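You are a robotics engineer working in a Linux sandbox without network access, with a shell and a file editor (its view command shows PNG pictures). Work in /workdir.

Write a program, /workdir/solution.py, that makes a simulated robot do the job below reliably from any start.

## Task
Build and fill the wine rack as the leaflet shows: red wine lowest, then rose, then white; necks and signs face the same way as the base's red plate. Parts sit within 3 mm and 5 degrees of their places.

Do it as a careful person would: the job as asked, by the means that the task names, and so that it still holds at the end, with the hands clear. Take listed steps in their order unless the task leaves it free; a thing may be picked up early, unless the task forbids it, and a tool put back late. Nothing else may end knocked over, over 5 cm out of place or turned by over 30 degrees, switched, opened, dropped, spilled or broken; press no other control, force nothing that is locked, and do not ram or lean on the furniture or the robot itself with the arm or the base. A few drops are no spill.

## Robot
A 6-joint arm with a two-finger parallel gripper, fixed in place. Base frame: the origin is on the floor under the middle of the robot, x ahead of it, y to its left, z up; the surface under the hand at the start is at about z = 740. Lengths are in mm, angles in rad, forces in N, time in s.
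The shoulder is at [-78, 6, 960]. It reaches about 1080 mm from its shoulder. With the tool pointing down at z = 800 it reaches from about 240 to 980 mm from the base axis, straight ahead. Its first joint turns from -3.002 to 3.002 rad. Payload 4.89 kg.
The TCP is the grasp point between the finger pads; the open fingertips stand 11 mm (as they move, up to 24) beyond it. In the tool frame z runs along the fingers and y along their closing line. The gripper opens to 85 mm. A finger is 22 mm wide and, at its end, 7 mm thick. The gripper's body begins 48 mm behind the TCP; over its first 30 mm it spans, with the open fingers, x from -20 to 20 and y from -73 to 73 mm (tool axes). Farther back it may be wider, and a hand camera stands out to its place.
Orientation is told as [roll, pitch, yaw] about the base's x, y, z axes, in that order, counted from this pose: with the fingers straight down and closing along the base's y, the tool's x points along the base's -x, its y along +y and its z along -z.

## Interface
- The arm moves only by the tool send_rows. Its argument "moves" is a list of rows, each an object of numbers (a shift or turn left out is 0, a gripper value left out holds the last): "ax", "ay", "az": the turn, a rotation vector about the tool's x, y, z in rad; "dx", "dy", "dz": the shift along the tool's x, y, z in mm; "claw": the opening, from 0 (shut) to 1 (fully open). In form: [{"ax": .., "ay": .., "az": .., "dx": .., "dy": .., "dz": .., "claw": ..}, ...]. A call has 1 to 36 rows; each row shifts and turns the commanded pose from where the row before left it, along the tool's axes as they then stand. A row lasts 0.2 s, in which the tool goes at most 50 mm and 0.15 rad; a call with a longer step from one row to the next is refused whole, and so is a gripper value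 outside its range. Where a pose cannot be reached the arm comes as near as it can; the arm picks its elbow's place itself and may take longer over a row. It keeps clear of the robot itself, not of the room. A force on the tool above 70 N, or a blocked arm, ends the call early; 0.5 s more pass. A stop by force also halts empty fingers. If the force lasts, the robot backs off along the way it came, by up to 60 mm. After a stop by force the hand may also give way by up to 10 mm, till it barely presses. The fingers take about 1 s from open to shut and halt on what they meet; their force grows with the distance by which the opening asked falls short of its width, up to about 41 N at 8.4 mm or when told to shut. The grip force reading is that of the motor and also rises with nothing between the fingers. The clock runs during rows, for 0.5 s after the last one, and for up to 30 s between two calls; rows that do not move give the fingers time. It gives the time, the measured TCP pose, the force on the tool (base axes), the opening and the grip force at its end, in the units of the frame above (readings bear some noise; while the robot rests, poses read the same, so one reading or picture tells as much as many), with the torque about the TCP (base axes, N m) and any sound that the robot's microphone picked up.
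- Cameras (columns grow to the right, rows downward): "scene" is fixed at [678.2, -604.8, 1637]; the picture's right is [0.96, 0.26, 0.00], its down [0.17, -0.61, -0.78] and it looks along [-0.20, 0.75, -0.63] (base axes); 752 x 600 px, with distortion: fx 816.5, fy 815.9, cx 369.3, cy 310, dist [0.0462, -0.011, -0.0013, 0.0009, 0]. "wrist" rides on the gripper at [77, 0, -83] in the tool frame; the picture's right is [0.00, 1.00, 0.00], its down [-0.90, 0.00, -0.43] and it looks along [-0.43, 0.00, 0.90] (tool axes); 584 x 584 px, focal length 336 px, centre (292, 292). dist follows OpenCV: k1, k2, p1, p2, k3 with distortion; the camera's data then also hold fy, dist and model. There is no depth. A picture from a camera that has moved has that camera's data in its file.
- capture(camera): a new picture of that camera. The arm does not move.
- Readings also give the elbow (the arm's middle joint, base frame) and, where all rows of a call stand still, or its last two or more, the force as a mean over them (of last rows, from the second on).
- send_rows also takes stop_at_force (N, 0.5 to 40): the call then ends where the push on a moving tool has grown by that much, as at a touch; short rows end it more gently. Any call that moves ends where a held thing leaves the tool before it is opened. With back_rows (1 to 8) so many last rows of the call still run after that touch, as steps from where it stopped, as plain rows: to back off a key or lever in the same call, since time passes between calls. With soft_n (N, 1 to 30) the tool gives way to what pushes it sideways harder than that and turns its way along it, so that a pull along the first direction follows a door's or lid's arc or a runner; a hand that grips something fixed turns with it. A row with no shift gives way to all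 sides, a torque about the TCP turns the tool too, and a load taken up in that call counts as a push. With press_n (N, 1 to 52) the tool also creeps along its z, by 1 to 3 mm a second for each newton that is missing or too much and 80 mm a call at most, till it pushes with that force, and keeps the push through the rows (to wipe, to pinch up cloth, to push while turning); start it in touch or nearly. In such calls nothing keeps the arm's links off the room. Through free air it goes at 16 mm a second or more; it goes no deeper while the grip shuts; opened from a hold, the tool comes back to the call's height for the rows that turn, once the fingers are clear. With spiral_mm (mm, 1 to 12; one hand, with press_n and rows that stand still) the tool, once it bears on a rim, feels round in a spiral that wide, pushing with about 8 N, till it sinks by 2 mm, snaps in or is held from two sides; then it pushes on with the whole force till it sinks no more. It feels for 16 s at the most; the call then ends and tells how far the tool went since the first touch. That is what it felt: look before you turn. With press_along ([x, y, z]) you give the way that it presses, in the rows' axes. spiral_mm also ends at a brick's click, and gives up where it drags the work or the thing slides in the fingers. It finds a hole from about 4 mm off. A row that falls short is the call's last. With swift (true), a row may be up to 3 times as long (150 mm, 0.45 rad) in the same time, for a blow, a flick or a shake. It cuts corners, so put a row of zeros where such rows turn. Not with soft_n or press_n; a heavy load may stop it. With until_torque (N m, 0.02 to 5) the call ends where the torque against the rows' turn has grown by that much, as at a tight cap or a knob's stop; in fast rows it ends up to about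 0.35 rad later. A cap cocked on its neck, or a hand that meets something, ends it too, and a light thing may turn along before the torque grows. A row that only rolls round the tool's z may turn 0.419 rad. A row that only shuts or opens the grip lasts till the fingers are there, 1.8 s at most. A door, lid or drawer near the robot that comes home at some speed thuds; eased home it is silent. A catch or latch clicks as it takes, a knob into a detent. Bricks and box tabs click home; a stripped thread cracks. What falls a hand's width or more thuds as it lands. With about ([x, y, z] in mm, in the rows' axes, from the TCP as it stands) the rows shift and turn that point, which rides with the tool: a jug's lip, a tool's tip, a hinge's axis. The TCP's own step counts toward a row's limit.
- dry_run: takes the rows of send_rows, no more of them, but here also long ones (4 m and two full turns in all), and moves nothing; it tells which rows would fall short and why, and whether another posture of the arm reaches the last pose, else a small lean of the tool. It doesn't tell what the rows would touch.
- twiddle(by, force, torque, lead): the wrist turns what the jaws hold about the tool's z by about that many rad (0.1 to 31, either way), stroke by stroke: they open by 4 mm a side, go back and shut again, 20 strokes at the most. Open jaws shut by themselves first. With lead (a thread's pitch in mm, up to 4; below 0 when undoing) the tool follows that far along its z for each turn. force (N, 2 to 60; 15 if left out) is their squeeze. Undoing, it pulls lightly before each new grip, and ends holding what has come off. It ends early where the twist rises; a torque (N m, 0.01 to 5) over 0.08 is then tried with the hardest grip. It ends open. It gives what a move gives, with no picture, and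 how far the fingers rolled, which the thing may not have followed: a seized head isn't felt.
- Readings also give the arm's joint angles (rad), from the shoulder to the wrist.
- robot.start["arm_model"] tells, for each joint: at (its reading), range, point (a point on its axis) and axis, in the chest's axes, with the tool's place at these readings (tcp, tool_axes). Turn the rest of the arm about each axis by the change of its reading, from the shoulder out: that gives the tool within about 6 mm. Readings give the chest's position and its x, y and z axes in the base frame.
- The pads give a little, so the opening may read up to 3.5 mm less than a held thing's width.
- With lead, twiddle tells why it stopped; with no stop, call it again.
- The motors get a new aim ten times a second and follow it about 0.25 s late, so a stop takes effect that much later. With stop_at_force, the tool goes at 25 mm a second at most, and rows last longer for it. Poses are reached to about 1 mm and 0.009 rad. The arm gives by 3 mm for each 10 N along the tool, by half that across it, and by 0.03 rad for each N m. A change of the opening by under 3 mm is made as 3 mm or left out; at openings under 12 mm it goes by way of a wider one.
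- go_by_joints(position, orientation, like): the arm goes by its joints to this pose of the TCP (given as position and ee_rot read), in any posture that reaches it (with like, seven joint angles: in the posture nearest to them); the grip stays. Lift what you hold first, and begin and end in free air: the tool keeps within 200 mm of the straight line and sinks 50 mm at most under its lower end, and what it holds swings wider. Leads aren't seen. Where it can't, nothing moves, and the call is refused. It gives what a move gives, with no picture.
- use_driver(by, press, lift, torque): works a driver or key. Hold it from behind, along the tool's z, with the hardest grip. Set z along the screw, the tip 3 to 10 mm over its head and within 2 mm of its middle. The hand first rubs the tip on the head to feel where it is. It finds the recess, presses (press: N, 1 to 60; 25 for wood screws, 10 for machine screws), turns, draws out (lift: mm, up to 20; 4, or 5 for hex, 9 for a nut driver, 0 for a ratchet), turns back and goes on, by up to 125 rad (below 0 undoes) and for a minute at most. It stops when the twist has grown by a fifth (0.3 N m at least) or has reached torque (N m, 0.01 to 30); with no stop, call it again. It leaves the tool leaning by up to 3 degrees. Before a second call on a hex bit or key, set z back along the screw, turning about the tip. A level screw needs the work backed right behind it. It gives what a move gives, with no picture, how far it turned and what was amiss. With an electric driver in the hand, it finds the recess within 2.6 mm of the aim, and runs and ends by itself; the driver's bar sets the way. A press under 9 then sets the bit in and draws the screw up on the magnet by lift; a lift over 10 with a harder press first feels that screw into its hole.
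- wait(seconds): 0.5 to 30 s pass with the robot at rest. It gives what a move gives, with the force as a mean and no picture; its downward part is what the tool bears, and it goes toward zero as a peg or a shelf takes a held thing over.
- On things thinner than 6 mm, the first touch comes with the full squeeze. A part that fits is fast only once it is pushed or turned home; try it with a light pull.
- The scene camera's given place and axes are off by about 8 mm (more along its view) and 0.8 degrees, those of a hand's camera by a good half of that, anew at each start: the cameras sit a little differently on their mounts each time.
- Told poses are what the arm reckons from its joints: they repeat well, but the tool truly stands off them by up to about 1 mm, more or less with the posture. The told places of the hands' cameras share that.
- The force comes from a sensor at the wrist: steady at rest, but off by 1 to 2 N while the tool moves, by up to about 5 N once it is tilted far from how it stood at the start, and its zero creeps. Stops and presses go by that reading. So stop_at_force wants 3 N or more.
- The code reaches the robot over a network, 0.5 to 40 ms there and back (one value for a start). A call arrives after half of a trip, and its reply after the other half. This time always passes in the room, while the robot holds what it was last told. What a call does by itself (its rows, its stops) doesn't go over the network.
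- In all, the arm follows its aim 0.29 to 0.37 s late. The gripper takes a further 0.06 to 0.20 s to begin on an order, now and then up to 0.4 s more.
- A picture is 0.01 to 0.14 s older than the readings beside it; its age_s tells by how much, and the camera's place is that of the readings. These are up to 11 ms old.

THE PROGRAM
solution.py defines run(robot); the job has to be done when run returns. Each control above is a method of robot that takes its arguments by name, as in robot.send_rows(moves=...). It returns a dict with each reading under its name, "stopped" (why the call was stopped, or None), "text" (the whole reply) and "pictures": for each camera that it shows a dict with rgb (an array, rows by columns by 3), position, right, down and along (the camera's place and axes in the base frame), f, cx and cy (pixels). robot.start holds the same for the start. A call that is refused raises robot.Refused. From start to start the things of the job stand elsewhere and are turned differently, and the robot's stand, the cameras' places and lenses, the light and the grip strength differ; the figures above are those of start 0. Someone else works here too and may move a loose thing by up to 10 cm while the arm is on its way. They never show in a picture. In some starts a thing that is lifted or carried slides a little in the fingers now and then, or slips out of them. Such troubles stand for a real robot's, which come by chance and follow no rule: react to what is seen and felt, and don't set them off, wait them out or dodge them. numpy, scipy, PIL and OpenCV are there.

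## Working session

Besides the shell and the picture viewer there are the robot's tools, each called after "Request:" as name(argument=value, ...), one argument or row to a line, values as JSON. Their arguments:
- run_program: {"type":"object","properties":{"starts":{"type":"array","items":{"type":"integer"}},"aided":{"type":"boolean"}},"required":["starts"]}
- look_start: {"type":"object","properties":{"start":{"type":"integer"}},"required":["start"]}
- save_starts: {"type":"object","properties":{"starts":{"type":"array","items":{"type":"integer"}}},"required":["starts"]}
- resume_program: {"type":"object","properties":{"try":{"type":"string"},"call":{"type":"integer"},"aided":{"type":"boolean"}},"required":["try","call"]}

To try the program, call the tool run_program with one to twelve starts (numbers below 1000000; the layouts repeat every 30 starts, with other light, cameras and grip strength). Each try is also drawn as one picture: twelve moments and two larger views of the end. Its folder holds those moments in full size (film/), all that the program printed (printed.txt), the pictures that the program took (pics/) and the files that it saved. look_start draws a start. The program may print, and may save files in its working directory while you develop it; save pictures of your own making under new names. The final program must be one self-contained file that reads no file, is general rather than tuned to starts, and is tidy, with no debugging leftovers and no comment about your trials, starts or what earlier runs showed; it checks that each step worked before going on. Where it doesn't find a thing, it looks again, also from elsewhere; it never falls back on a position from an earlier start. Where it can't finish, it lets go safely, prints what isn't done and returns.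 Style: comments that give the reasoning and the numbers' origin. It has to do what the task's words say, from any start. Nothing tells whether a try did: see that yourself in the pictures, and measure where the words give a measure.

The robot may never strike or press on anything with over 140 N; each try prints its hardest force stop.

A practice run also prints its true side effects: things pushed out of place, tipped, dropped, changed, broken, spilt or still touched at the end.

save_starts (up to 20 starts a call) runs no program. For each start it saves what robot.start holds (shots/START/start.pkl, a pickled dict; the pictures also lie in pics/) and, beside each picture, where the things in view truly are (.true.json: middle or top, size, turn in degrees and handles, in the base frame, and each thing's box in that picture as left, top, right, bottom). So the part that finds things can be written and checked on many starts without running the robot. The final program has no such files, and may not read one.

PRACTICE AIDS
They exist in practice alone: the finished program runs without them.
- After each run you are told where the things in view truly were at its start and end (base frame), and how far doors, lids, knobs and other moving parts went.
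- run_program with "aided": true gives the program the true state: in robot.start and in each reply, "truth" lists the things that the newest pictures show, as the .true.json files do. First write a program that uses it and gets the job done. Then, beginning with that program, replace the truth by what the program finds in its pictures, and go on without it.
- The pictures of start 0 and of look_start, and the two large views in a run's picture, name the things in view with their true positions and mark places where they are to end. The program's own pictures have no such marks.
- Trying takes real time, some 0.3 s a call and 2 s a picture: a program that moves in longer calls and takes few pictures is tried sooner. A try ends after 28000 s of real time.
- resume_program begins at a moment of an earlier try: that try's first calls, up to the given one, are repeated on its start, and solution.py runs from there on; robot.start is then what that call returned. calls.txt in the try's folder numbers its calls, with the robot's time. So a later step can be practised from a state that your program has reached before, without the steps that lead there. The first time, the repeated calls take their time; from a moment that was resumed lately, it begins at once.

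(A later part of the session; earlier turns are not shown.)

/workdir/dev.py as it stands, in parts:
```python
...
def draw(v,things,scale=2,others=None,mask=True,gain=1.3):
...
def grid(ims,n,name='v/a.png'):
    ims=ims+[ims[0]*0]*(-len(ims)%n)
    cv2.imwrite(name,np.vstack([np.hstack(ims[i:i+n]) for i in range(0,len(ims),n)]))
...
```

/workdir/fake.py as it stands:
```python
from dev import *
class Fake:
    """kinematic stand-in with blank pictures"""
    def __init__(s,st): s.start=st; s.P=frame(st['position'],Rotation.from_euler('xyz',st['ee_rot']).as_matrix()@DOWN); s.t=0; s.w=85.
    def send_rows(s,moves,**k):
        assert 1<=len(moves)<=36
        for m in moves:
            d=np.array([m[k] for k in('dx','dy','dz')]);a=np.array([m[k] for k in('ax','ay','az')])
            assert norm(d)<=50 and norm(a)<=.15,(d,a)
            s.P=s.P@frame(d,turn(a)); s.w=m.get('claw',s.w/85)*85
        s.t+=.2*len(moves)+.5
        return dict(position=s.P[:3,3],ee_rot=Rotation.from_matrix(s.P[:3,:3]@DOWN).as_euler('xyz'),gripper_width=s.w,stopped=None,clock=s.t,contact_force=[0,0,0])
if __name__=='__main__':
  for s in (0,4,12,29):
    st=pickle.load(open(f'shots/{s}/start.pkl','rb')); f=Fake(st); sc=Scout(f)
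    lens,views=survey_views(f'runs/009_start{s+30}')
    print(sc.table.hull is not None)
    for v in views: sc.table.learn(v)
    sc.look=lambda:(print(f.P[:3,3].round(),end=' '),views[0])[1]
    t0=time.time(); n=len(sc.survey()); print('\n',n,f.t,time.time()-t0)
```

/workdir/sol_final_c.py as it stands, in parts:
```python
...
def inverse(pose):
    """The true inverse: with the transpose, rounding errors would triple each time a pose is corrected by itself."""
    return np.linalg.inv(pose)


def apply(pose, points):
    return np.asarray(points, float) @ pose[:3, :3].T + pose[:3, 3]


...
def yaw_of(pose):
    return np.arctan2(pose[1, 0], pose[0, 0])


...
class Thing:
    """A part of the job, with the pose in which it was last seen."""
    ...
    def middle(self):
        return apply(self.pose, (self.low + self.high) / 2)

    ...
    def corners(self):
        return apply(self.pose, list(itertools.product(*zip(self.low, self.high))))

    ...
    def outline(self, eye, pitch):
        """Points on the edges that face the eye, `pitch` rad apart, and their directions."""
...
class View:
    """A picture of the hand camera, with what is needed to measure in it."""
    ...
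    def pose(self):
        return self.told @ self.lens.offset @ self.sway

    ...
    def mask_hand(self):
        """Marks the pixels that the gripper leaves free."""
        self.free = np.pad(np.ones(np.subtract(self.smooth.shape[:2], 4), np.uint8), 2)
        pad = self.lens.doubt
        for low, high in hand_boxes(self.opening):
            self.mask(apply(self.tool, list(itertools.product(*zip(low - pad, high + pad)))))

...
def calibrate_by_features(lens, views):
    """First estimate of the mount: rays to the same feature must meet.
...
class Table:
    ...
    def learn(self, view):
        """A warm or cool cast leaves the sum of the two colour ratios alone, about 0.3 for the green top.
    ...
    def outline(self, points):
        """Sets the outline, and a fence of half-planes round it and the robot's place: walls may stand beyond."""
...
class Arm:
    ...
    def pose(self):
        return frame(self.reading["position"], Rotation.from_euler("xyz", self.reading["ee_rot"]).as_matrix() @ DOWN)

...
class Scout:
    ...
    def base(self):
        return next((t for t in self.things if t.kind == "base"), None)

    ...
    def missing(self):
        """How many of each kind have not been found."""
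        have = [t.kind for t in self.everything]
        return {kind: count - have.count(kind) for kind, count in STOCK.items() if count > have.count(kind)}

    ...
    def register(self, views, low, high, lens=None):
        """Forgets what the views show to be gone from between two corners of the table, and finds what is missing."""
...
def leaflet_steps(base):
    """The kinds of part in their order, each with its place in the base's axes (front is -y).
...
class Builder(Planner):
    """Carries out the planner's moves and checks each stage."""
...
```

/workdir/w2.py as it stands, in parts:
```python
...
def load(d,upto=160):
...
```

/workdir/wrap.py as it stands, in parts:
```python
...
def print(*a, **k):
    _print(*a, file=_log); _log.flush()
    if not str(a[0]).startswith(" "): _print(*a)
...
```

```bash
cd /workdir && cat src/80_look.py
```

```text
# ---------------------------------------------------------------- looking round

TABLE_Z = 740.0  # as the task gives it
UNSEEN = 290.0  # before the survey, the hand keeps above the leaflet's height
# The survey's rings round the arm's first axis: radius, the hand's turn and its outward lean.
# The turns differ so that the camera's mount can be fitted; the lean shows the far side.
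RINGS = [(440, 1.4, 0.0), (590, -0.9, 0.0), (790, 2.5, 0.0), (720, 0.0, 0.25)]
SIGHT = unit(np.array([-0.17, 0, 1.0]))  # through the middle of the picture's free part, in tool axes
SPINS = np.radians(np.arange(0, 360, 30))
FACED = ("base", "red sign", "black sign")  # these have a front, which is their -y
HALF_TURN = frame(axes=turn(EZ * np.pi))


def camera_pose(eye, axes):
    return frame(eye - axes @ MOUNT[:3, 3], axes)


def effort(a, b):
    """Roughly how many rows it takes from one set of joint angles to another."""
    return norm((a - b) * [14, 14, 10, 7, 7, 7])


class Scout:
    """Keeps the model of the table true to what the camera sees."""

    def __init__(self, robot):
        self.arm, self.lens = Arm(robot), Lens()
        self.table = Table(TABLE_Z, self.arm.pose[:3, 3])
        self.things = []
        self.space = Space(self.table, self.things)
        self.built = {}  # each part in the rack, with its place in the base's axes
        self.anchor = None  # the base's pose, as a mean over many pictures
        self.load = None  # the held part, with its pose in the tool frame
        self.random = np.random.default_rng(0)
        self.table.learn(self.lens.view(robot.start["pictures"]["wrist"], self.arm.pose, self.arm.opening))

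    @property
    def base(self):
        return next((t for t in self.things if t.kind == "base"), None)

    @property
    def rack(self):
        return [self.base, *self.built] if self.base else []

    @property
    def everything(self):
        return self.things + ([self.load[0]] if self.load else [])

    def group(self, thing):
        """What moves as one with a thing."""
        return self.rack if thing is self.base else [thing]

    def missing(self):
        """How many of each kind have not been found."""
        have = [t.kind for t in self.everything]
        return {kind: count - have.count(kind) for kind, count in STOCK.items() if count > have.count(kind)}

    def look(self):
        view = self.arm.look(self.lens)
        if self.load:
            self.load[0].pose = view.tool @ self.load[1]
        return view

    def travel(self, goal, opening=None, floors=(BOTTLE_LENGTH, 0.0)):
        """Goes to a pose, if there is a way: over the bottles' height if it can, in case one was moved."""
        legs = self.space.route(self.arm.pose, goal, opening or self.arm.opening, self.load, floors)
        return bool(legs) and self.arm.follow(legs, opening, 0.8 if self.load else 1.0)

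    def snapshot(self, pose, floors=(BOTTLE_LENGTH, 0.0)):
        """A picture of the table from a pose, in a list that is empty if there is no way there."""
        roomy = self.space.room([joints_for(pose)], self.arm.opening, self.load) >= TRAVEL_GAP
        if not (roomy and self.travel(pose, None, floors)):
            return []
        view = self.look()
        if self.load:
            view.mask(self.load[0].corners())
        return [view]

    def survey(self, phase):
        """Pictures of the whole table from 510 mm above it and 210 mm apart, the nearest first."""
        todo, views = [], []
        for radius, spin, lean in RINGS:
            for angle in np.arange(-2.8 + phase * 210 / radius, 2.8, 210 / radius):
                eye = np.array([HUB[0] + radius * np.cos(angle), radius * np.sin(angle), TABLE_Z + 510])
                pose = camera_pose(eye, turn(EZ * (angle + spin)) @ turn(-EY * lean) @ DOWN)
                q = joints_for(pose)
                todo += [(eye, pose, q)] if q is not None and strain(q) < np.inf else []
        while True:
            here = self.arm.joints
            todo.sort(key=lambda item: (self.table.inside(item[0]) <= -40, effort(item[2], here)))
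            beyond = 40 if len(views) > 4 else 250  # at first too little of the table may be known to go by
            for k, (eye, pose, _) in enumerate(todo):
                new = self.snapshot(pose, (UNSEEN,)) if self.table.inside(eye) > -beyond else []
                if new:
                    views += new
                    self.table.learn(new[0])
                    del todo[k]
                    break
            else:
                return views

    def view_of(self, target, offset, near=None):
        """A picture of a point from about this offset; nearer to the arm's foot where reach runs out."""
        here = self.arm.joints if near is None else near
        for back in range(0, 400, 50):
            eye = target + offset - back * unit((target + offset - HUB) * [1, 1, 0])
            sight, options = unit(target - eye), []
            for spin in SPINS:
                axes = turn(EZ * spin) @ DOWN
                pose = camera_pose(eye, turn_onto(axes @ SIGHT, sight) @ axes)
                q = joints_for(pose)
                if q is not None and strain(q) == 0:
                    options.append((effort(q, here), pose))
            for _, pose in sorted(options, key=lambda option: option[0])[:4]:
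                views = self.snapshot(pose)
                if views:
                    return views
        return []

    def add(self, things, views):
        """Takes newly found things into the model."""
        for thing in things:
            self.things.append(thing)
            thing.faced = thing.kind not in FACED or self.face(thing, views)

    def register(self, views, low, high, lens=None):
        """Forgets what the views show to be gone from between two corners of the table, and finds what is missing."""
        def shown(thing):
            within = np.all((thing.middle[:2] > low + 60) & (thing.middle[:2] < high - 60))
            return within and support(thing, views, self.things)[1] > 60

        if self.built and shown(self.base):
            if not self.locate(self.rack, views):
                snap(self.rack, views, self.things, {0: 20, 1: 20, 5: 0.1}, np.eye(3))
                self.locate(self.rack, views)
            self.audit(views)
        for thing in [t for t in self.things if t not in (self.rack if self.built else [])]:
            if shown(thing) and not self.locate([thing], views, extra=0 if thing.kind == "leaflet" else SURE):
                self.things.remove(thing)
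        if not self.things:  # at first all stands upright
            self.add(find(self.table, views, self.missing(), [], low, high, lens), views)
        while self.missing():
            thing = find_fallen(self.table, views, self.missing(), self.things, self.rack, self.random)
            found = [thing] if thing else find(self.table, views, self.missing(), self.things, low, high)
            if not found:
                break
            self.add(found, views)
            for thing in found: print("   found", thing.kind, thing.middle.round(), thing.pose[2, :3].round(2), thing.level)  #DEV

    def take_stock(self):
        """Surveys the table; once more, from other places, if something is missing."""
        for phase in (0.0, 0.5):
            views = self.survey(phase)
            fresh = self.lens.doubt > 3 and len(views) > 2
            if fresh:
                calibrate_by_features(self.lens, views)
                self.lens.doubt = 3.0
                for view in views:
                    view.mask_hand()
            if views and self.table.samples:
                self.register(views, self.table.hull.min(0) - 60, self.table.hull.max(0) + 60,
                              self.lens if fresh else None)
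            if not self.missing():
                return

    def search(self, place):
        """Looks round a place where something has changed, and then everywhere if need be."""
        centre, views = np.r_[place[:2], self.table.z + 30], []
        if above(self.rack, centre[None])[0]:  # both the rack's top and the table beside it have to show
            centre[2] = max(thing.middle[2] for thing in self.rack) / 2 + centre[2] / 2
        for angle in bearing(centre) + (self.random.random() + np.arange(5)) * 0.4 * np.pi:
            offset = np.array([130 * np.cos(angle), 130 * np.sin(angle), 410])
            views += self.view_of(centre, offset) or self.view_of(centre, offset + 120 * EZ)
        if views:
            self.register(views, centre[:2] - 300, centre[:2] + 300)
        if self.missing():
            self.take_stock()

    def locate(self, group, views, spread=None, extra=0.0):
        """Fits a rigid group anew; leaves it as it was, and says so, if it isn't there."""
        before = [t.pose for t in group]
        if spread is None:
            spread = ON_TABLE if group[0].level else IN_PLACE
        if group[0].is_bottle and not group[0].upright:  # its long contour would hold it at any place along itself
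            snap(group, views, self.everything, {2: 14}, before[0][:3, :3])
        refine([group], views, self.everything, spread, widths=(4, 2.5, 1.5, 1))
        print("   locate", group[0].kind, len(group), np.round(self.support(group, views), 2), np.round(gap(before[0], group[0].pose), 3))  #DEV
        if self.support(group, views)[0] > needed_support(group[0]) + extra:
            return True
        for thing, pose in zip(group, before):
            thing.pose = pose
        return False

    def support(self, group, views):
        """The share of a group's edges that show where expected, and how many were checked."""
        shares, counts = np.array([support(t, views, self.everything) for t in group]).T
        return shares @ counts / max(counts.sum(), 1), counts.sum()

    def confirm(self, thing, views):
        """Fits a thing anew. The newest view must agree by itself, as it may have moved since the others."""
        group = self.group(thing)
        found = self.locate(group, views)
        share, count = self.support(group, views[-1:])
        if not found or (count > 40 and share < needed_support(thing) - 0.1):
            raise Setback(f"the {thing.kind} is not where it was", thing.middle)

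    def inspect(self, views):
        """Checks that nothing else in these views has been moved."""
        for thing in [t for t in self.things if t not in self.built and t.kind != "leaflet"]:
            share, count = self.support(self.group(thing), views)
            if count > 60 and share < needed_support(thing) - 0.12:
                self.confirm(thing, views)

    def steady(self, views):
        """Draws the rack halfway toward where its base has been seen so far.

        High up, the fit rests on the upper parts, whose small errors would add up from level to level.
        The base's own place repeats to 0.4 mm; the more of it shows, the more a picture counts for it.
        """
        fitted = self.base.pose
        if self.anchor is None or np.any(np.greater(gap(self.anchor, fitted), (2.5, 0.02))):  # it was moved
            self.anchor = fitted
        self.anchor = blend(self.anchor, fitted, min(support(self.base, views, self.things)[1] / 800, 0.5))
        print("   anchor", np.round(fitted[:3, :3].T @ (fitted - self.anchor)[:3, 3], 2), support(self.base, views, self.things)[1])  #DEV
        for thing in self.rack:
            thing.pose = blend(fitted, self.anchor, 0.5) @ inverse(fitted) @ thing.pose

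    def is_down(self, part, views):
        """Whether a bar is down in its notches: on a chamfer it would stand 4 mm high at one end at least."""
        expected = Thing(part.kind, part.pose)
        found = self.locate([part], views, IN_PLACE)
        rise, part.pose = np.abs((part.corners() - expected.corners())[:, 2]).max(), expected.pose
        print("   seat", rise.round(1))  #DEV
        return found and rise < 3.2

    def is_in_place(self, part, views, allowed):
        """Whether a part in the rack lies this near to its place.

        The model keeps the play that it has taken up, so that the next part is aimed by the base and not by it.
        """
        before, right = part.pose, Thing(part.kind, self.base.pose @ self.built[part])
        found = self.locate([part], views, SEATED)
        print("   sits", part.kind, found, np.round(self.base.pose[:3, :3].T @ (part.middle - right.middle), 2), round(gap(part.pose, before)[1], 3))  #DEV
        return found and norm(part.middle - right.middle) < allowed and gap(part.pose, before)[1] < 0.05

    def audit(self, views, newest=None):
        """Measures the rack's topmost parts; one that sits badly counts as loose again.

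        The task allows 3 mm, and the measurement is good to 0.6 mm. A new bottle, which nothing guides
        along itself, has to do better, as it can still shift. After each failure a little less is asked.
        """
        for part in reversed(list(self.built)):
            if over(part, list(self.built)) or support(part, views, self.everything)[1] < 40:
                continue
            allowed = min((1.4 if part is newest and part.is_bottle else 2.4) + 0.4 * part.misfits, 2.8)
            down = part is not newest or part.is_bottle or self.is_down(part, views)
            if not (down and self.is_in_place(part, views, allowed)):
                print(f"The {part.kind} does not sit well.")
                part.misfits += 1
                del self.built[part]

    def face(self, thing, views, last_resort=False):
        """Turns the model so that its front has the red plate or the lettering, if the views show which."""
        front, back = face_marks(self.table, thing, views, self.things)
        print("   marks", thing.kind, front, back)  #DEV
        if last_resort and (front is None) != (back is None):  # a blank face tells where the other is
            front, back = (2 - back, back) if front is None else (front, 2 - front)
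        if max(front or 0, back or 0) < 1:
            return False
        if (back or 0) > (front or 0):
            thing.pose = thing.pose @ HALF_TURN
        return True

    def ensure_faced(self, thing):
        """Looks at a thing's long sides, the nearer first, till its front is known."""
        views = []
        toward = thing.pose[:3, 1] * np.sign(thing.pose[:3, 1] @ (HUB - thing.middle))
        for out, up in ((170, 240), (-170, 240), (110, 260), (-110, 260), (200, 340), (-200, 340)):
            new = [] if thing.faced else self.view_of(
                thing.middle + np.sign(out) * thing.high[1] * toward, out * toward + up * EZ)
            if new:
                views += new
                self.confirm(thing, views)
                thing.faced = self.face(thing, views)
        thing.faced = thing.faced or self.face(thing, views, last_resort=True)
        if not thing.faced:
            raise Setback(f"the front of the {thing.kind} does not show", thing.middle)
```

```bash
cd /workdir && cat src/55_hunt.py; cat wrap.py; cat mkres.py
```

```text
# ---------------------------------------------------------------- finding what has fallen

FREE = np.array([10, 10, 10, 0.1, 0.1, 0.1])  # the spread for a thing that may lean on others
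SURE = 0.15  # so much more support is asked of a pose that was picked from very many
# The hunt's stages: poses kept, rounds, the size of a random step in mm, and the pictures' blur in pixels.
STAGES = [(160, 5, 14.0, 5.0), (60, 7, 8.0, 3.0), (24, 9, 4.0, 1.5), (10, 10, 2.0, 0.7)]
BROOD = 14  # random steps tried from each pose in a round


@functools.lru_cache(maxsize=None)
def wire_model(kind):
    """A part about its middle: points on its edges, each with a direction and the normals of
    its two faces; which of those edges are creases; and points inside of it."""
    thing = Thing(kind, np.eye(4))
    if thing.is_bottle:  # twelve facets round the axis
        profile = BOTTLE_SIDE[[0, 2, 3, 5, 6, 10, 11]]
        out = [np.array([np.cos(a), np.sin(a), 0]) for a in np.radians(np.arange(0, 390, 15))]
        edges = [(r * out[k] + z * EZ, s * out[k] + w * EZ, out[k - 1], out[k + 1])
                 for k in range(1, 25, 2) for (z, r), (w, s) in zip(profile, profile[1:])]
        edges += [(r * out[k - 1] + z * EZ, r * out[k + 1] + z * EZ, out[k], face)
                  for k in range(1, 25, 2) for z, r, face in ((1, 24, -EZ), (187, CAP_R, EZ))]
        edges = np.array(edges)
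    else:
        edges = PRISMS[kind][0].edges
    length = np.cumsum(norm(edges[:, 1] - edges[:, 0]))
    marks = np.arange(0, length[-1], 11.0)
    index = np.searchsorted(length, marks)
    a, b, first, second = edges[index].transpose(1, 0, 2)
    middle = (thing.low + thing.high) / 2
    points = b - unit(b - a) * (length[index] - marks)[:, None] - middle
    inner = box_points(thing.low + 4, thing.high - 4, 22)
    inner = inner[thing.distance(inner) < -1] if not thing.is_bottle else np.array(
        [(x * r, y * r, z) for z, r in ((8, 21), (40, 21), (70, 21), (100, 21), (155, 9), (180, 9))
         for x, y in ((1, 0), (0, 1), (-1, 0), (0, -1))])
    parts = (points, unit(b - a), first, second, inner - middle)
    return [part.astype(np.float32) for part in parts] + [np.sum(first * second, 1) < 0.8]


class Clues:
    """What a view shows that the known things do not account for."""

    def __init__(self, view, table, known, kind):
        self.view = view
        across, down = [cv2.Sobel(view.smooth, -1, *way, ksize=1) / 2 for way in ((1, 0), (0, 1))]
        xx, yy, xy = np.sum(across * across, 2), np.sum(down * down, 2), np.sum(across * down, 2)
        # Edges as vectors of twice their angle, which can be blurred; their contrast levels off as in Trace.
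        edges = np.dstack([xx - yy, 2 * xy]) / (xx + yy + (2.5 + 0.05 * norm(view.smooth)) ** 2)[..., None]
        # Pixels that known things cover, and those whose edges they explain (for the leaflet, all its drawings).
        covered, told = np.zeros((2,) + view.free.shape, np.uint8)
        for thing in known:
            pixels = view.pixels(thing.outline(view.eye, 8 / view.f)[0])
            pixels = pixels[pixels[:, 0] > -1e4].round().astype(np.int32)
            if len(pixels):
                cv2.fillConvexPoly(told if thing.kind == "leaflet" else covered, cv2.convexHull(pixels), 1)
            for x, y in Trace(view, thing, known, 1).pixels:
                cv2.circle(told, (round(x), round(y)), 2, 1, -1)
        covered = cv2.dilate(covered | told, np.ones((3, 3)))
        ground = view.on_plane(np.dstack(np.indices(told.shape)[::-1])[::8, ::8], table.z)[..., :2]
        on_table = np.array([table.inside(p) > 0 for p in ground.reshape(-1, 2)], np.uint8)
        on_table = cv2.resize(on_table.reshape(ground.shape[:2]), told.shape[::-1])
        bare = table.likeness(view, "table")
        like = table.likeness(view, "cap" if kind in WINES else kind)
        # The part's tone and a covered table speak for it in equal shares; bare table rules it out.
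        solid = np.where(covered, 0.2 * like, 0.5 * like + 0.5 * (1 - bare) * on_table) - 1.5 * bare
        unexplained = cv2.blur(solid * view.free, (5, 5)) + 0.3 * norm(edges) * (1 - told) * like
        self.seeds = np.argwhere(unexplained > 0.4)[:, ::-1]
        maps = np.dstack([edges * (1 - told)[..., None], 1 - covered, solid])
        self.maps = self.blurred = maps.astype(np.float32) * view.free[..., None]

    def blur(self, width):
        self.blurred = cv2.GaussianBlur(self.maps, (0, 0), width)
        self.blurred[..., :2] *= np.hypot(1, width / 1.5)  # an edge keeps its height as it widens

    def score(self, axes, middles, model):
        """How well each of many poses accounts for the clues."""
        points, along, first, second, inner, crease = model
        view = self.view
        pose = view.pose.astype(np.float32)
        eye = np.einsum("nji,nj->ni", axes, pose[:3, 3] - middles)
        facing = [eye @ normal.T > np.sum(normal * points, 1) for normal in (first, second)]
        shown = (facing[0] ^ facing[1]) | (facing[0] & crease)
        into, origin = pose[:3, :3].T @ axes, ((middles - pose[:3, 3]) @ pose[:3, :3])[..., None]
        local, way = into @ np.vstack([points, inner]).T + origin, into @ along.T
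        flat = local[:, :2] / np.maximum(local[:, 2:], 50)
        values = view.sample(self.blurred, flat.transpose(0, 2, 1) * view.f + view.centre.astype(np.float32))
        x, y = (way[:, :2] - flat[..., :len(points)] * way[:, 2:]).transpose(1, 0, 2)
        edge = values[:, :len(points)]
        match = ((y * y - x * x) * edge[..., 0] - 2 * x * y * edge[..., 1]) / (x * x + y * y + 0.1)
        # An edge that is missing counts against a pose only where nothing known could hide it.
        merit = match * (0.6 + 0.4 * edge[..., 2]) - 0.2 * edge[..., 2]
        return np.sum(shown * merit, 1) / 60 + values[:, len(points):, 3].mean(1)  # some 60 edge points show


def settled(axes, middles, kind, table):
    """Keeps poses out of the table; returns their middles and how high they float."""
    lowest = (axes[:, 2] @ wire_model(kind)[0].T).min(1) + middles[:, 2] - table.z
    return middles - np.minimum(lowest, 0)[:, None] * EZ.astype(np.float32), np.maximum(lowest, 0)


def above(rack, points):
    """Which points lie over the rack's base."""
    if not rack:
        return np.zeros(len(points), bool)
    return np.all(np.abs(apply(inverse(rack[0].pose), points)[:, :2]) < rack[0].high[:2] + 25, 1)


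def first_poses(clues, kind, table, rack, random, count=5000):
    """Random poses over the unexplained patches, on the table or on the rack; most lie flat, or lean on a long edge."""
    def spots_at(heights):
        return np.vstack([c.view.on_plane(c.seeds, heights(len(c.seeds))) for c in clues])

    spots = random.choice(spots_at(lambda n: table.z + 20), count)
    if rack:
        top = max(thing.corners()[:, 2].max() for thing in rack)
        high = np.vstack([spots_at(lambda n: top + random.uniform(-45, 45, n)) for _ in range(4)])
        high = high[above(rack, high)]
        spots = np.vstack([spots, random.choice(high, count // 2)]) if len(high) else spots
    total = len(spots)
    quarter = random.choice([0, 1, 1, 1, -1, -1, -1, 2], total) * np.pi / 2
    roll = np.where(random.random(total) < 0.55, quarter, random.uniform(-np.pi, np.pi, total))
    pitch = random.normal(0, 0.2, total) * (random.random(total) < 0.3)
    axes = Rotation.from_euler("xyz", np.c_[roll, pitch, random.uniform(-np.pi, np.pi, total)]).as_matrix()
    middles = spots + axes[:, :, 0] * random.uniform(-80, 80, (total, 1))
    middles[:count, 2] = table.z - 200
    axes = axes @ turn(EY * np.pi / 2) if kind in WINES else axes
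    middles = settled(axes, middles, kind, table)[0]
    middles[:count, 2] += random.uniform(0, 45, count) * (random.random(count) < 0.15)
    return axes.astype(np.float32), middles.astype(np.float32)


def hunt(table, views, kind, known, rack, random):
    """The likeliest poses of a part that may lie or lean in any way, by random trials that are bred on."""
    clues = [Clues(view, table, known, kind) for view in views]
    if sum(len(c.seeds) for c in clues) < 100:
        return []
    model, size = wire_model(kind), Thing(kind, np.eye(4))
    half = (size.high - size.low) / 2
    # A step turns the part so that its farthest edge moves about as far as a shift would take it.
    scale = np.r_[np.sqrt(half / 40), 1 / np.sqrt(half @ half - half ** 2)]
    if size.is_bottle:
        scale[5] = 0

    def rate(axes, middles):
        """A pose that floats over the table would have to lie on something, which is less likely."""
        middles, height = settled(axes, middles, kind, table)
        height[above(rack, middles)] = 0
        return middles, sum(c.score(axes, middles, model) for c in clues) - 0.004 * len(clues) * np.sqrt(10 * height)

    axes, middles = first_poses(clues, kind, table, rack, random)
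    for keep, rounds, step, blur in STAGES:
        for c in clues:
            c.blur(blur)
        middles, scores = rate(axes, middles)
        picked = []
        for k in np.argsort(-scores):  # the best, but not twice the same
            if len(picked) == keep:
                break
            parallel = np.einsum("nij,ij->n", axes[picked], axes[k]) > 2.9  # within 18 degrees
            if not any(parallel & (norm(middles[picked] - middles[k]) < step)):
                picked.append(k)
        axes, middles, scores = axes[picked], middles[picked], scores[picked]
        shape = (len(picked), BROOD, 6)
        for _ in range(rounds):
            steps = random.normal(0, step, shape) * scale * (random.random(shape) < 0.45)
            steps[:, 0, 3:], steps[:, 1, 3:] = np.pi * EX, np.pi * EY  # turned over, a part looks much the same
            steps[:, :2, :3] = 0
            turns = Rotation.from_rotvec(steps[..., 3:].reshape(-1, 3)).as_matrix().reshape(-1, BROOD, 3, 3)
            new_axes = (axes[:, None] @ turns).reshape(-1, 3, 3).astype(np.float32)
            new_middles = middles[:, None] + np.einsum("nij,nkj->nki", axes, steps[..., :3])
            new_middles, new_scores = rate(new_axes, new_middles.reshape(-1, 3).astype(np.float32))
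            best = new_scores.reshape(-1, BROOD).argmax(1) + BROOD * np.arange(len(picked))
            better = new_scores[best] > scores
            for old, new in ((axes, new_axes), (middles, new_middles), (scores, new_scores)):
                old[better] = new[best[better]]
    centre = frame(-(size.low + size.high) / 2)
    return [(scores[k], Thing(kind, frame(middles[k], turn(turn_of(axes[k]))) @ centre)) for k in np.argsort(-scores)]


def square(thing, table):
    """Sets a fitted pose squarely on the table if it is that, within the fit's error."""
    if thing.kind == "side board" and thing.pose[2, 2] < 0:  # it is the same either way up
        thing.pose = thing.pose @ upside_down(thing)
    up = thing.pose[2, :3]
    k = np.abs(up).argmax()
    rest = thing.resting(unit(up * [1, 1, 0]) if thing.is_bottle and k < 2 else np.eye(3)[k] * np.sign(up[k]))
    level = Thing(thing.kind, level_frame(*thing.middle[:2], table.z, yaw_of(thing.pose @ inverse(rest))) @ rest)
    thing.level = norm(level.corners() - thing.corners()).max() < (4.0 if thing.is_bottle else 2.5)
    if thing.level:
        thing.pose = level.pose


def upside_down(thing):
    return frame(thing.high[2] * EZ, turn(EX * np.pi))


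def find_fallen(table, views, wanted, known, rack, random):
    """The part of a wanted kind that shows best, however it lies; None if none does."""
    best, best_merit = None, 0.0
    for kind in sorted({WINES[0] if kind in WINES else kind for kind in wanted} - {"base", "leaflet"}):
        guesses = hunt(table, views, kind, known, rack, random)
        for score, thing in guesses[:6]:
            if score < max(0.8, 0.6 * guesses[0][0]):  # a part in one view scores about 1
                break
            if thing.is_bottle:  # its long contour would hold it at any place along itself
                refine([[thing]], views, known, FREE, widths=(3, 2))
                snap([thing], views, known, {2: 14}, thing.pose[:3, :3])
            refine([[thing]], views, known, FREE, widths=(3, 2, 1.2, 1))
            share = support(thing, views, known)[0]
            print("   hunt", kind, round(float(score), 1), round(share, 2), thing.middle.round())  #DEV
            if share > needed_support(thing) + SURE and not any(overlap(thing, t) or overlap(t, thing) for t in known):
                if share + score / 50 > best_merit:
                    best, best_merit = thing, share + score / 50
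    if best and best.is_bottle:  # a colour that is not missing would be a misreading
        best.kind = wine_in(best.pose, table, views, known, [kind for kind in wanted if kind in WINES])
    if best:
        square(best, table)
    return best




# ---- DEV wrapper
import pickle as _pk, time as _tm, traceback as _tb
np.set_printoptions(precision=3, suppress=True, linewidth=200, legacy="1.25")
_run, _print, _B = run, print, Builder
_log, _cur = open("log.txt", "w"), {}
def print(*a, **k):
    _print(*a, file=_log); _log.flush()
    if not str(a[0]).startswith(" "): _print(*a)
class Builder(_B):
    def __init__(self, robot):
        super().__init__(robot); _cur["b"] = self
def _state():
    b = _cur.get("b")
    if b is None: return None
    return dict(things=[(t.kind, t.pose.copy(), b.built.get(t), t.faced) for t in b.things], load=b.load and (b.load[0].kind, b.load[1].copy()),
                lens=(b.lens.offset.copy(), b.lens.doubt), hull=b.table.hull, tone=b.table.tone,
                level=[t.level for t in b.things], move=b.move and b.move.grasp and (b.move.goal, b.move.place, tuple(b.move.grasp)))
class _R:
    def __init__(self, r): self.r, self.start, self.Refused, self.n, self.f = r, r.start, r.Refused, 0, open("rec.pkl", "wb"); self.last = r.start
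    def __getattr__(self, name):
        def call(**k):
            st = _state(); out = getattr(self.r, name)(**k); self.n += 1
            rec = dict(n=self.n, name=name, state=st)
            if name == "capture":
                p = dict(out["pictures"][k["camera"]]); p["rgb"] = cv2.imencode(".png", np.ascontiguousarray(p["rgb"]))[1]
                rec.update(picture=p, opening=self.last["gripper_width"]); _print("  #", self.n, file=_log)
            else:
                self.last = out; rec.update(args=k, reading={a: b for a, b in out.items() if a != "pictures"})
                if out["stopped"]: _print("  #", self.n, "stopped:", out["stopped"], file=_log)
            _pk.dump(rec, self.f); self.f.flush()
            return out
        return call
def run(robot):
    t0 = _tm.time()
    try: _run(_R(robot))
    except Exception: print("CRASH " + _tb.format_exc()[-700:])
    print("real s", round(_tm.time() - t0), "cpu", round(_tm.process_time()))
import sys,pickle,base64,zlib,glob,os
from dev import records
d,n=sys.argv[1],int(sys.argv[2]); R=records(d); st=(R.get(n+1) or R[n])['state']
assert R[n]['name']!='capture'
blob=base64.b64encode(zlib.compress(pickle.dumps(st))).decode()
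tail=f'''
import base64 as _b64, zlib as _z
_ST=_pk.loads(_z.decompress(_b64.b64decode("{blob}")))
_N0={n}
_B1=Builder
class Builder(_B1):
    def __init__(self, robot):
        robot.start=dict(robot.start); real=View.__init__; learn=Table.learn
        robot.start["pictures"]={{"wrist":None}}; View.__init__=lambda *a:None; Table.learn=lambda *a:None
        super().__init__(robot); View.__init__=real; Table.learn=learn; robot.n=_N0
        self.lens.offset,self.lens.doubt=_ST["lens"]; self.table.outline(_ST["hull"]); self.table.tone=_ST["tone"]
        self.table.samples=[np.tile(_ST["tone"],(20000,1))]
        for k,P,b,f in _ST["things"]:
            t=Thing(k,P); t.faced=f; self.things.append(t)
            if b is not None: self.built[t]=b
        if _ST["load"]: self.load=(Thing(_ST["load"][0],self.arm.pose@_ST["load"][1]),_ST["load"][1])
        for t,l in zip(self.things,_ST.get("level",[])): t.level=l
        if _ST.get("move") and self.load: g,p,gr=_ST["move"]; self.move=Move(0,self.load[0],Grasp(*gr),g,p)
        self.resumed=True
    def advance(self):
        if self.resumed:
            self.resumed=False
            if "_first" in globals(): return _first(self)
            raise Setback("resumed",self.arm.pose[:3,3])
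        super().advance()
    def put(self):
        if self.resumed: self.resumed=False
        super().put()
    def holds(self):
        if self.resumed and self.arm.opening<8 or self.move is None: raise Setback("resumed",self.arm.pose[:3,3])
        return super().holds()
    def recover(self,s):
        self.resumed=False; super().recover(s)
'''
src=''.join(open(f).read() for f in sorted(glob.glob('src/*.py')))+open('wrap.py').read()+tail+''.join(open(f).read() for f in sys.argv[3:])
open('solution.py','w').write(src); compile(src,'solution.py','exec')
```

```bash
cd /workdir && ls runs/036_start345/pics | tail -70 | tr '\n' ' '; cat runs/036_start345/pics/425*.json; sed -n 1,75p src/30_view.py; tail -70 runs/036_start345/calls.txt | cut -c1-110 | head -24
```

```text
388_wrist.json 388_wrist.png 390_wrist.json 390_wrist.png 393_wrist.json 393_wrist.png 402_wrist.json 402_wrist.png 404_wrist.json 404_wrist.png 406_wrist.json 406_wrist.png 408_wrist.json 408_wrist.png 410_wrist.json 410_wrist.png 413_wrist.json 413_wrist.png 415_wrist.json 415_wrist.png 425_wrist.json 425_wrist.png 427_wrist.json 427_wrist.png 429_wrist.json 429_wrist.png 431_wrist.json 431_wrist.png 433_wrist.json 433_wrist.png 436_wrist.json 436_wrist.png 438_wrist.json 438_wrist.png 440_wrist.json 440_wrist.png 442_wrist.json 442_wrist.png 444_wrist.json 444_wrist.png 446_wrist.json 446_wrist.png 448_wrist.json 448_wrist.png 450_wrist.json 450_wrist.png 452_wrist.json 452_wrist.png 454_wrist.json 454_wrist.png 456_wrist.json 456_wrist.png 458_wrist.json 458_wrist.png 460_wrist.json 460_wrist.png 462_wrist.json 462_wrist.png 464_wrist.json 464_wrist.png 466_wrist.json 466_wrist.png 469_wrist.json 469_wrist.png 471_wrist.json 471_wrist.png 473_wrist.json 473_wrist.png 475_wrist.json 475_wrist.png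 {"position": [627.4, 399.4, 1180.8], "right": [0.9995, -0.0049, -0.029], "down": [0.0118, -0.8384, 0.5449], "along": [-0.027, -0.545, -0.838], "f": 335.9, "cx": 292.0, "cy": 292.0, "age_s": 0.038}# ---------------------------------------------------------------- the hand and its camera

# The camera's usual pose in the tool frame, as the pictures' data give it.
MOUNT = frame((77.95, -0.7, -82.77), np.array([(0, 1, 0), (-0.9027, 0, -0.4303), (-0.4303, 0, 0.9027)]).T)
MOUNT[:3, :3] = turn(turn_of(MOUNT[:3, :3]))
MOUNT_SPREAD = np.array([4.0] * 3 + [0.007] * 3)  # the task: a good half of 8 mm and 0.8 degrees
MAX_OPENING = 85.0


def fingertip(opening):
    """How far the tips stand beyond the TCP: they swing on links 57.5 mm long."""
    return np.sqrt(57.5 ** 2 - (opening / 2 - 5.5) ** 2) - 33.0


def hand_boxes(opening):
    """The gripper as boxes (low and high corner in the tool frame), from side views of it."""
    tip, w = fingertip(opening), opening / 2
    finger = [((-11, w, tip - 20), (11, w + 8, tip)),  # the pad
              ((-11, w, tip - 38), (11, w + 12, tip - 20)),
              ((-14, w + 1, tip - 50), (14, w + 22, tip - 38)),  # the knuckle
              ((-14, w + 14, tip - 62), (14, w + 33, tip - 43))]
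    for share in np.linspace(0, 1, 5):  # the inner and the outer link, each as a chain of boxes
        y, z = (1 - share) * (w + 8) + share * 14, (1 - share) * (tip - 46) - share * 66
        finger.append(((-20, y - 7, z - 7), (20, y + 7, z + 6)))
        y, z = (1 - share) * (w + 25) + share * (w / 2 + 44), (1 - share) * (tip - 55) - share * 88
        finger.append(((-14, y - 9, z - 7), (14, y + 8, z + 7)))
    other = [((a[0], -b[1], a[2]), (b[0], -a[1], b[2])) for a, b in finger]
    body = [((-20, -24, -60), (20, 24, -48)), ((-20, -42, -100), (20, 42, -60)),  # the palm
            ((-58, -17, -130), (-28, 17, -80))]  # a box opposite the camera
    return np.array(finger + other + body, float)


class View:
    """A picture of the hand camera, with what is needed to measure in it."""

    def __init__(self, picture, opening, lens):
        self.lens = lens
        self.rgb = np.ascontiguousarray(picture["rgb"], np.uint8)
        self.smooth = cv2.GaussianBlur(self.rgb.astype(np.float32), (0, 0), 0.8)
        self.f, self.centre = picture["f"], np.array([picture["cx"], picture["cy"]]) - 0.5
        axes = np.array([picture["right"], picture["down"], picture["along"]]).T
        self.told = frame(picture["position"], turn(turn_of(axes)))
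        self.tool = self.told @ inverse(lens.mount)
        self.sway = np.eye(4)  # this one posture's share of the arm's error
        self.opening = opening
        self.mask_hand()

    @property
    def pose(self):
        return self.told @ self.lens.offset @ self.sway

    @property
    def eye(self):
        return self.pose[:3, 3]

    def mask_hand(self):
        """Marks the pixels that the gripper leaves free."""
        self.free = np.pad(np.ones(np.subtract(self.smooth.shape[:2], 4), np.uint8), 2)
        pad = self.lens.doubt
        for low, high in hand_boxes(self.opening):
            self.mask(apply(self.tool, list(itertools.product(*zip(low - pad, high + pad)))))

    def over_palm(self):
        """The picture with all of it free down to the palm: a held bottle lies before the fingers."""
        view = copy.copy(self)
        view.free = np.pad(np.ones(np.subtract(self.free.shape, 4), np.uint8), 2)
        view.free[int(self.pixels(apply(self.tool, (20, 0, -52)))[1]):] = 0
        return view

    def mask(self, points):
        """Takes the convex body with these corners out of the free pixels."""
        local = apply(inverse(self.pose), points)
        pixels = local[:, :2] / np.maximum(local[:, 2:], 5) * self.f + self.centre
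        cv2.fillConvexPoly(self.free, cv2.convexHull(pixels.round().astype(np.int32)), 0)

358 750.0 s capture
359 752.3 s send_rows
360 752.3 s capture
361 754.6 s send_rows
362 754.6 s capture
363 756.9 s send_rows
364 756.9 s capture
365 766.9 s send_rows
366 766.9 s capture
367 771.3 s send_rows
368 771.3 s capture
369 772.8 s send_rows
370 776.0 s send_rows
371 777.9 s send_rows
372 780.0 s send_rows
373 782.5 s send_rows
374 789.5 s send_rows
375 790.5 s send_rows
376 794.1 s wait
377 796.8 s send_rows
378 796.8 s capture
379 799.1 s send_rows
380 799.1 s capture
381 801.0 s send_rows
```

```bash
cd /workdir && cat > r345.py <<'E'
from fake import *
import json
from PIL import Image
def pic(d,n):
    p=json.load(open(f'{d}/pics/{n:03d}_wrist.json')); p['rgb']=np.array(Image.open(f'{d}/pics/{n:03d}_wrist.png').convert('RGB')); return p
d='runs/036_start345'
ns=sorted(int(f.split('/')[-1][:3]) for f in glob.glob(d+'/pics/*wrist.png'))
s=pickle.load(open('shots/15/start.pkl','rb')) if glob.glob('shots/15/start.pkl') else pickle.load(open('shots/0/start.pkl','rb'))
b=Builder(Fake(s)); lens=b.lens
first=[n for n in ns if 0<n<50][:20]
vs=[View(pic(d,n),85,lens) for n in first]
for v in vs: b.table.learn(v)
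calibrate_by_features(lens,vs); lens.doubt=3.
for v in vs: v.mask_hand()
b.register(vs,b.table.hull.min(0)-60,b.table.hull.max(0)+60,lens)
print(first,b.missing(),[(t.kind,t.middle.round()) for t in b.things if t.kind in('base','leaflet','red sign','black sign')], np.degrees(yaw_of(b.base.pose)))
pickle.dump((lens.offset,lens.doubt,b.table.hull,b.table.tone,b.table.samples,[(t.kind,t.pose) for t in b.things]),open('s345.pkl','wb'))
E
time python r345.py 2>&1 | grep -v '^   ' | tail
```

```text
[2, 5, 7, 10, 12, 15, 17, 20, 22, 25, 27, 29, 32, 34, 37, 39, 42, 45, 47] {} [('leaflet', array([434., 958., 872.])), ('red sign', array([332., 741., 757.])), ('base', array([417., 459., 758.])), ('black sign', array([345., 785., 776.]))] 51.016313776410314
real	0m15.365s
user	0m15.810s
sys	0m0.855s
```

```bash
cd /workdir && cat > r345b.py <<'E'
from fake import *
import json
from PIL import Image
def pic(d,n):
    p=json.load(open(f'{d}/pics/{n:03d}_wrist.json')); p['rgb']=np.array(Image.open(f'{d}/pics/{n:03d}_wrist.png').convert('RGB')); return p
d='runs/036_start345'
def mk():
    s=pickle.load(open('shots/15/start.pkl','rb'))
    b=Builder(Fake(s)); lens=b.lens
    lens.offset,lens.doubt,hull,b.table.tone,b.table.samples,th=pickle.load(open('s345.pkl','rb')); b.table.outline(hull)
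    for k,P in th:
        if k in('base','leaflet','red sign','black sign'): t=Thing(k,P); t.faced=True; b.things.append(t)
    for k,pl in leaflet_steps(b.base)[:17]:
        t=Thing(k,b.base.pose@pl); t.level=False; t.faced=True; b.things.append(t); b.built[t]=pl
    return b
if __name__=='__main__':
    b=mk()
    vs=[View(pic(d,n),0,b.lens) for n in (425,427,429,431,433)]
    c=np.array([520,290]); b.register(vs,c-300,c+300); print(b.missing(),len(b.built))
    grid([draw(v,b.things,1) for v in vs],3)
    for t in b.loose: print(t.kind,t.level,t.pose, apply(inverse(b.base.pose),t.corners()).round() if t.kind=='side board' else '')
    pickle.dump([(t.kind,t.pose,t.level) for t in b.loose if t.kind=='side board'],open('s345b.pkl','wb'))
E
time python r345b.py 2>&1 | tail -50
```

```text
   locate base 18 [   0.79 1373.  ] [0.476 0.002]
   hunt side board 6.9 0.96 [562. 378. 758.]
   hunt side board 6.8 0.96 [562. 378. 758.]
   hunt side board 6.8 0.96 [562. 378. 758.]
   hunt side board 6.8 0.96 [562. 378. 758.]
   hunt side board 6.7 0.96 [562. 378. 758.]
   hunt side board 6.6 0.96 [562. 378. 758.]
   found side board [562. 378. 758.] [ 0.12 -0.99  0.02] False
{} 17
red sign True [[ -0.688  -0.726  -0.    331.642]
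 [  0.726  -0.688  -0.    740.558]
 [ -0.     -0.      1.    740.   ]
 [  0.      0.      0.      1.   ]] 
black sign True [[  0.668   0.745  -0.    345.275]
 [ -0.745   0.668  -0.    785.132]
 [  0.      0.      1.    740.   ]
 [  0.      0.      0.      1.   ]] 
side board False [[ -0.641  -0.093  -0.762 587.203]
 [  0.758   0.083  -0.647 399.243]
 [  0.123  -0.992   0.017 757.564]
 [  0.      0.      0.      1.   ]] [[  45. -249.   16.]
 [ -19. -237.   17.]
 [  46. -247.   -0.]
 [ -19. -235.    1.]
 [  75.  -91.   35.]
 [  10.  -79.   37.]
 [  75.  -89.   20.]
 [  11.  -77.   21.]]
real	0m3.555s
user	0m4.304s
sys	0m0.217s
```

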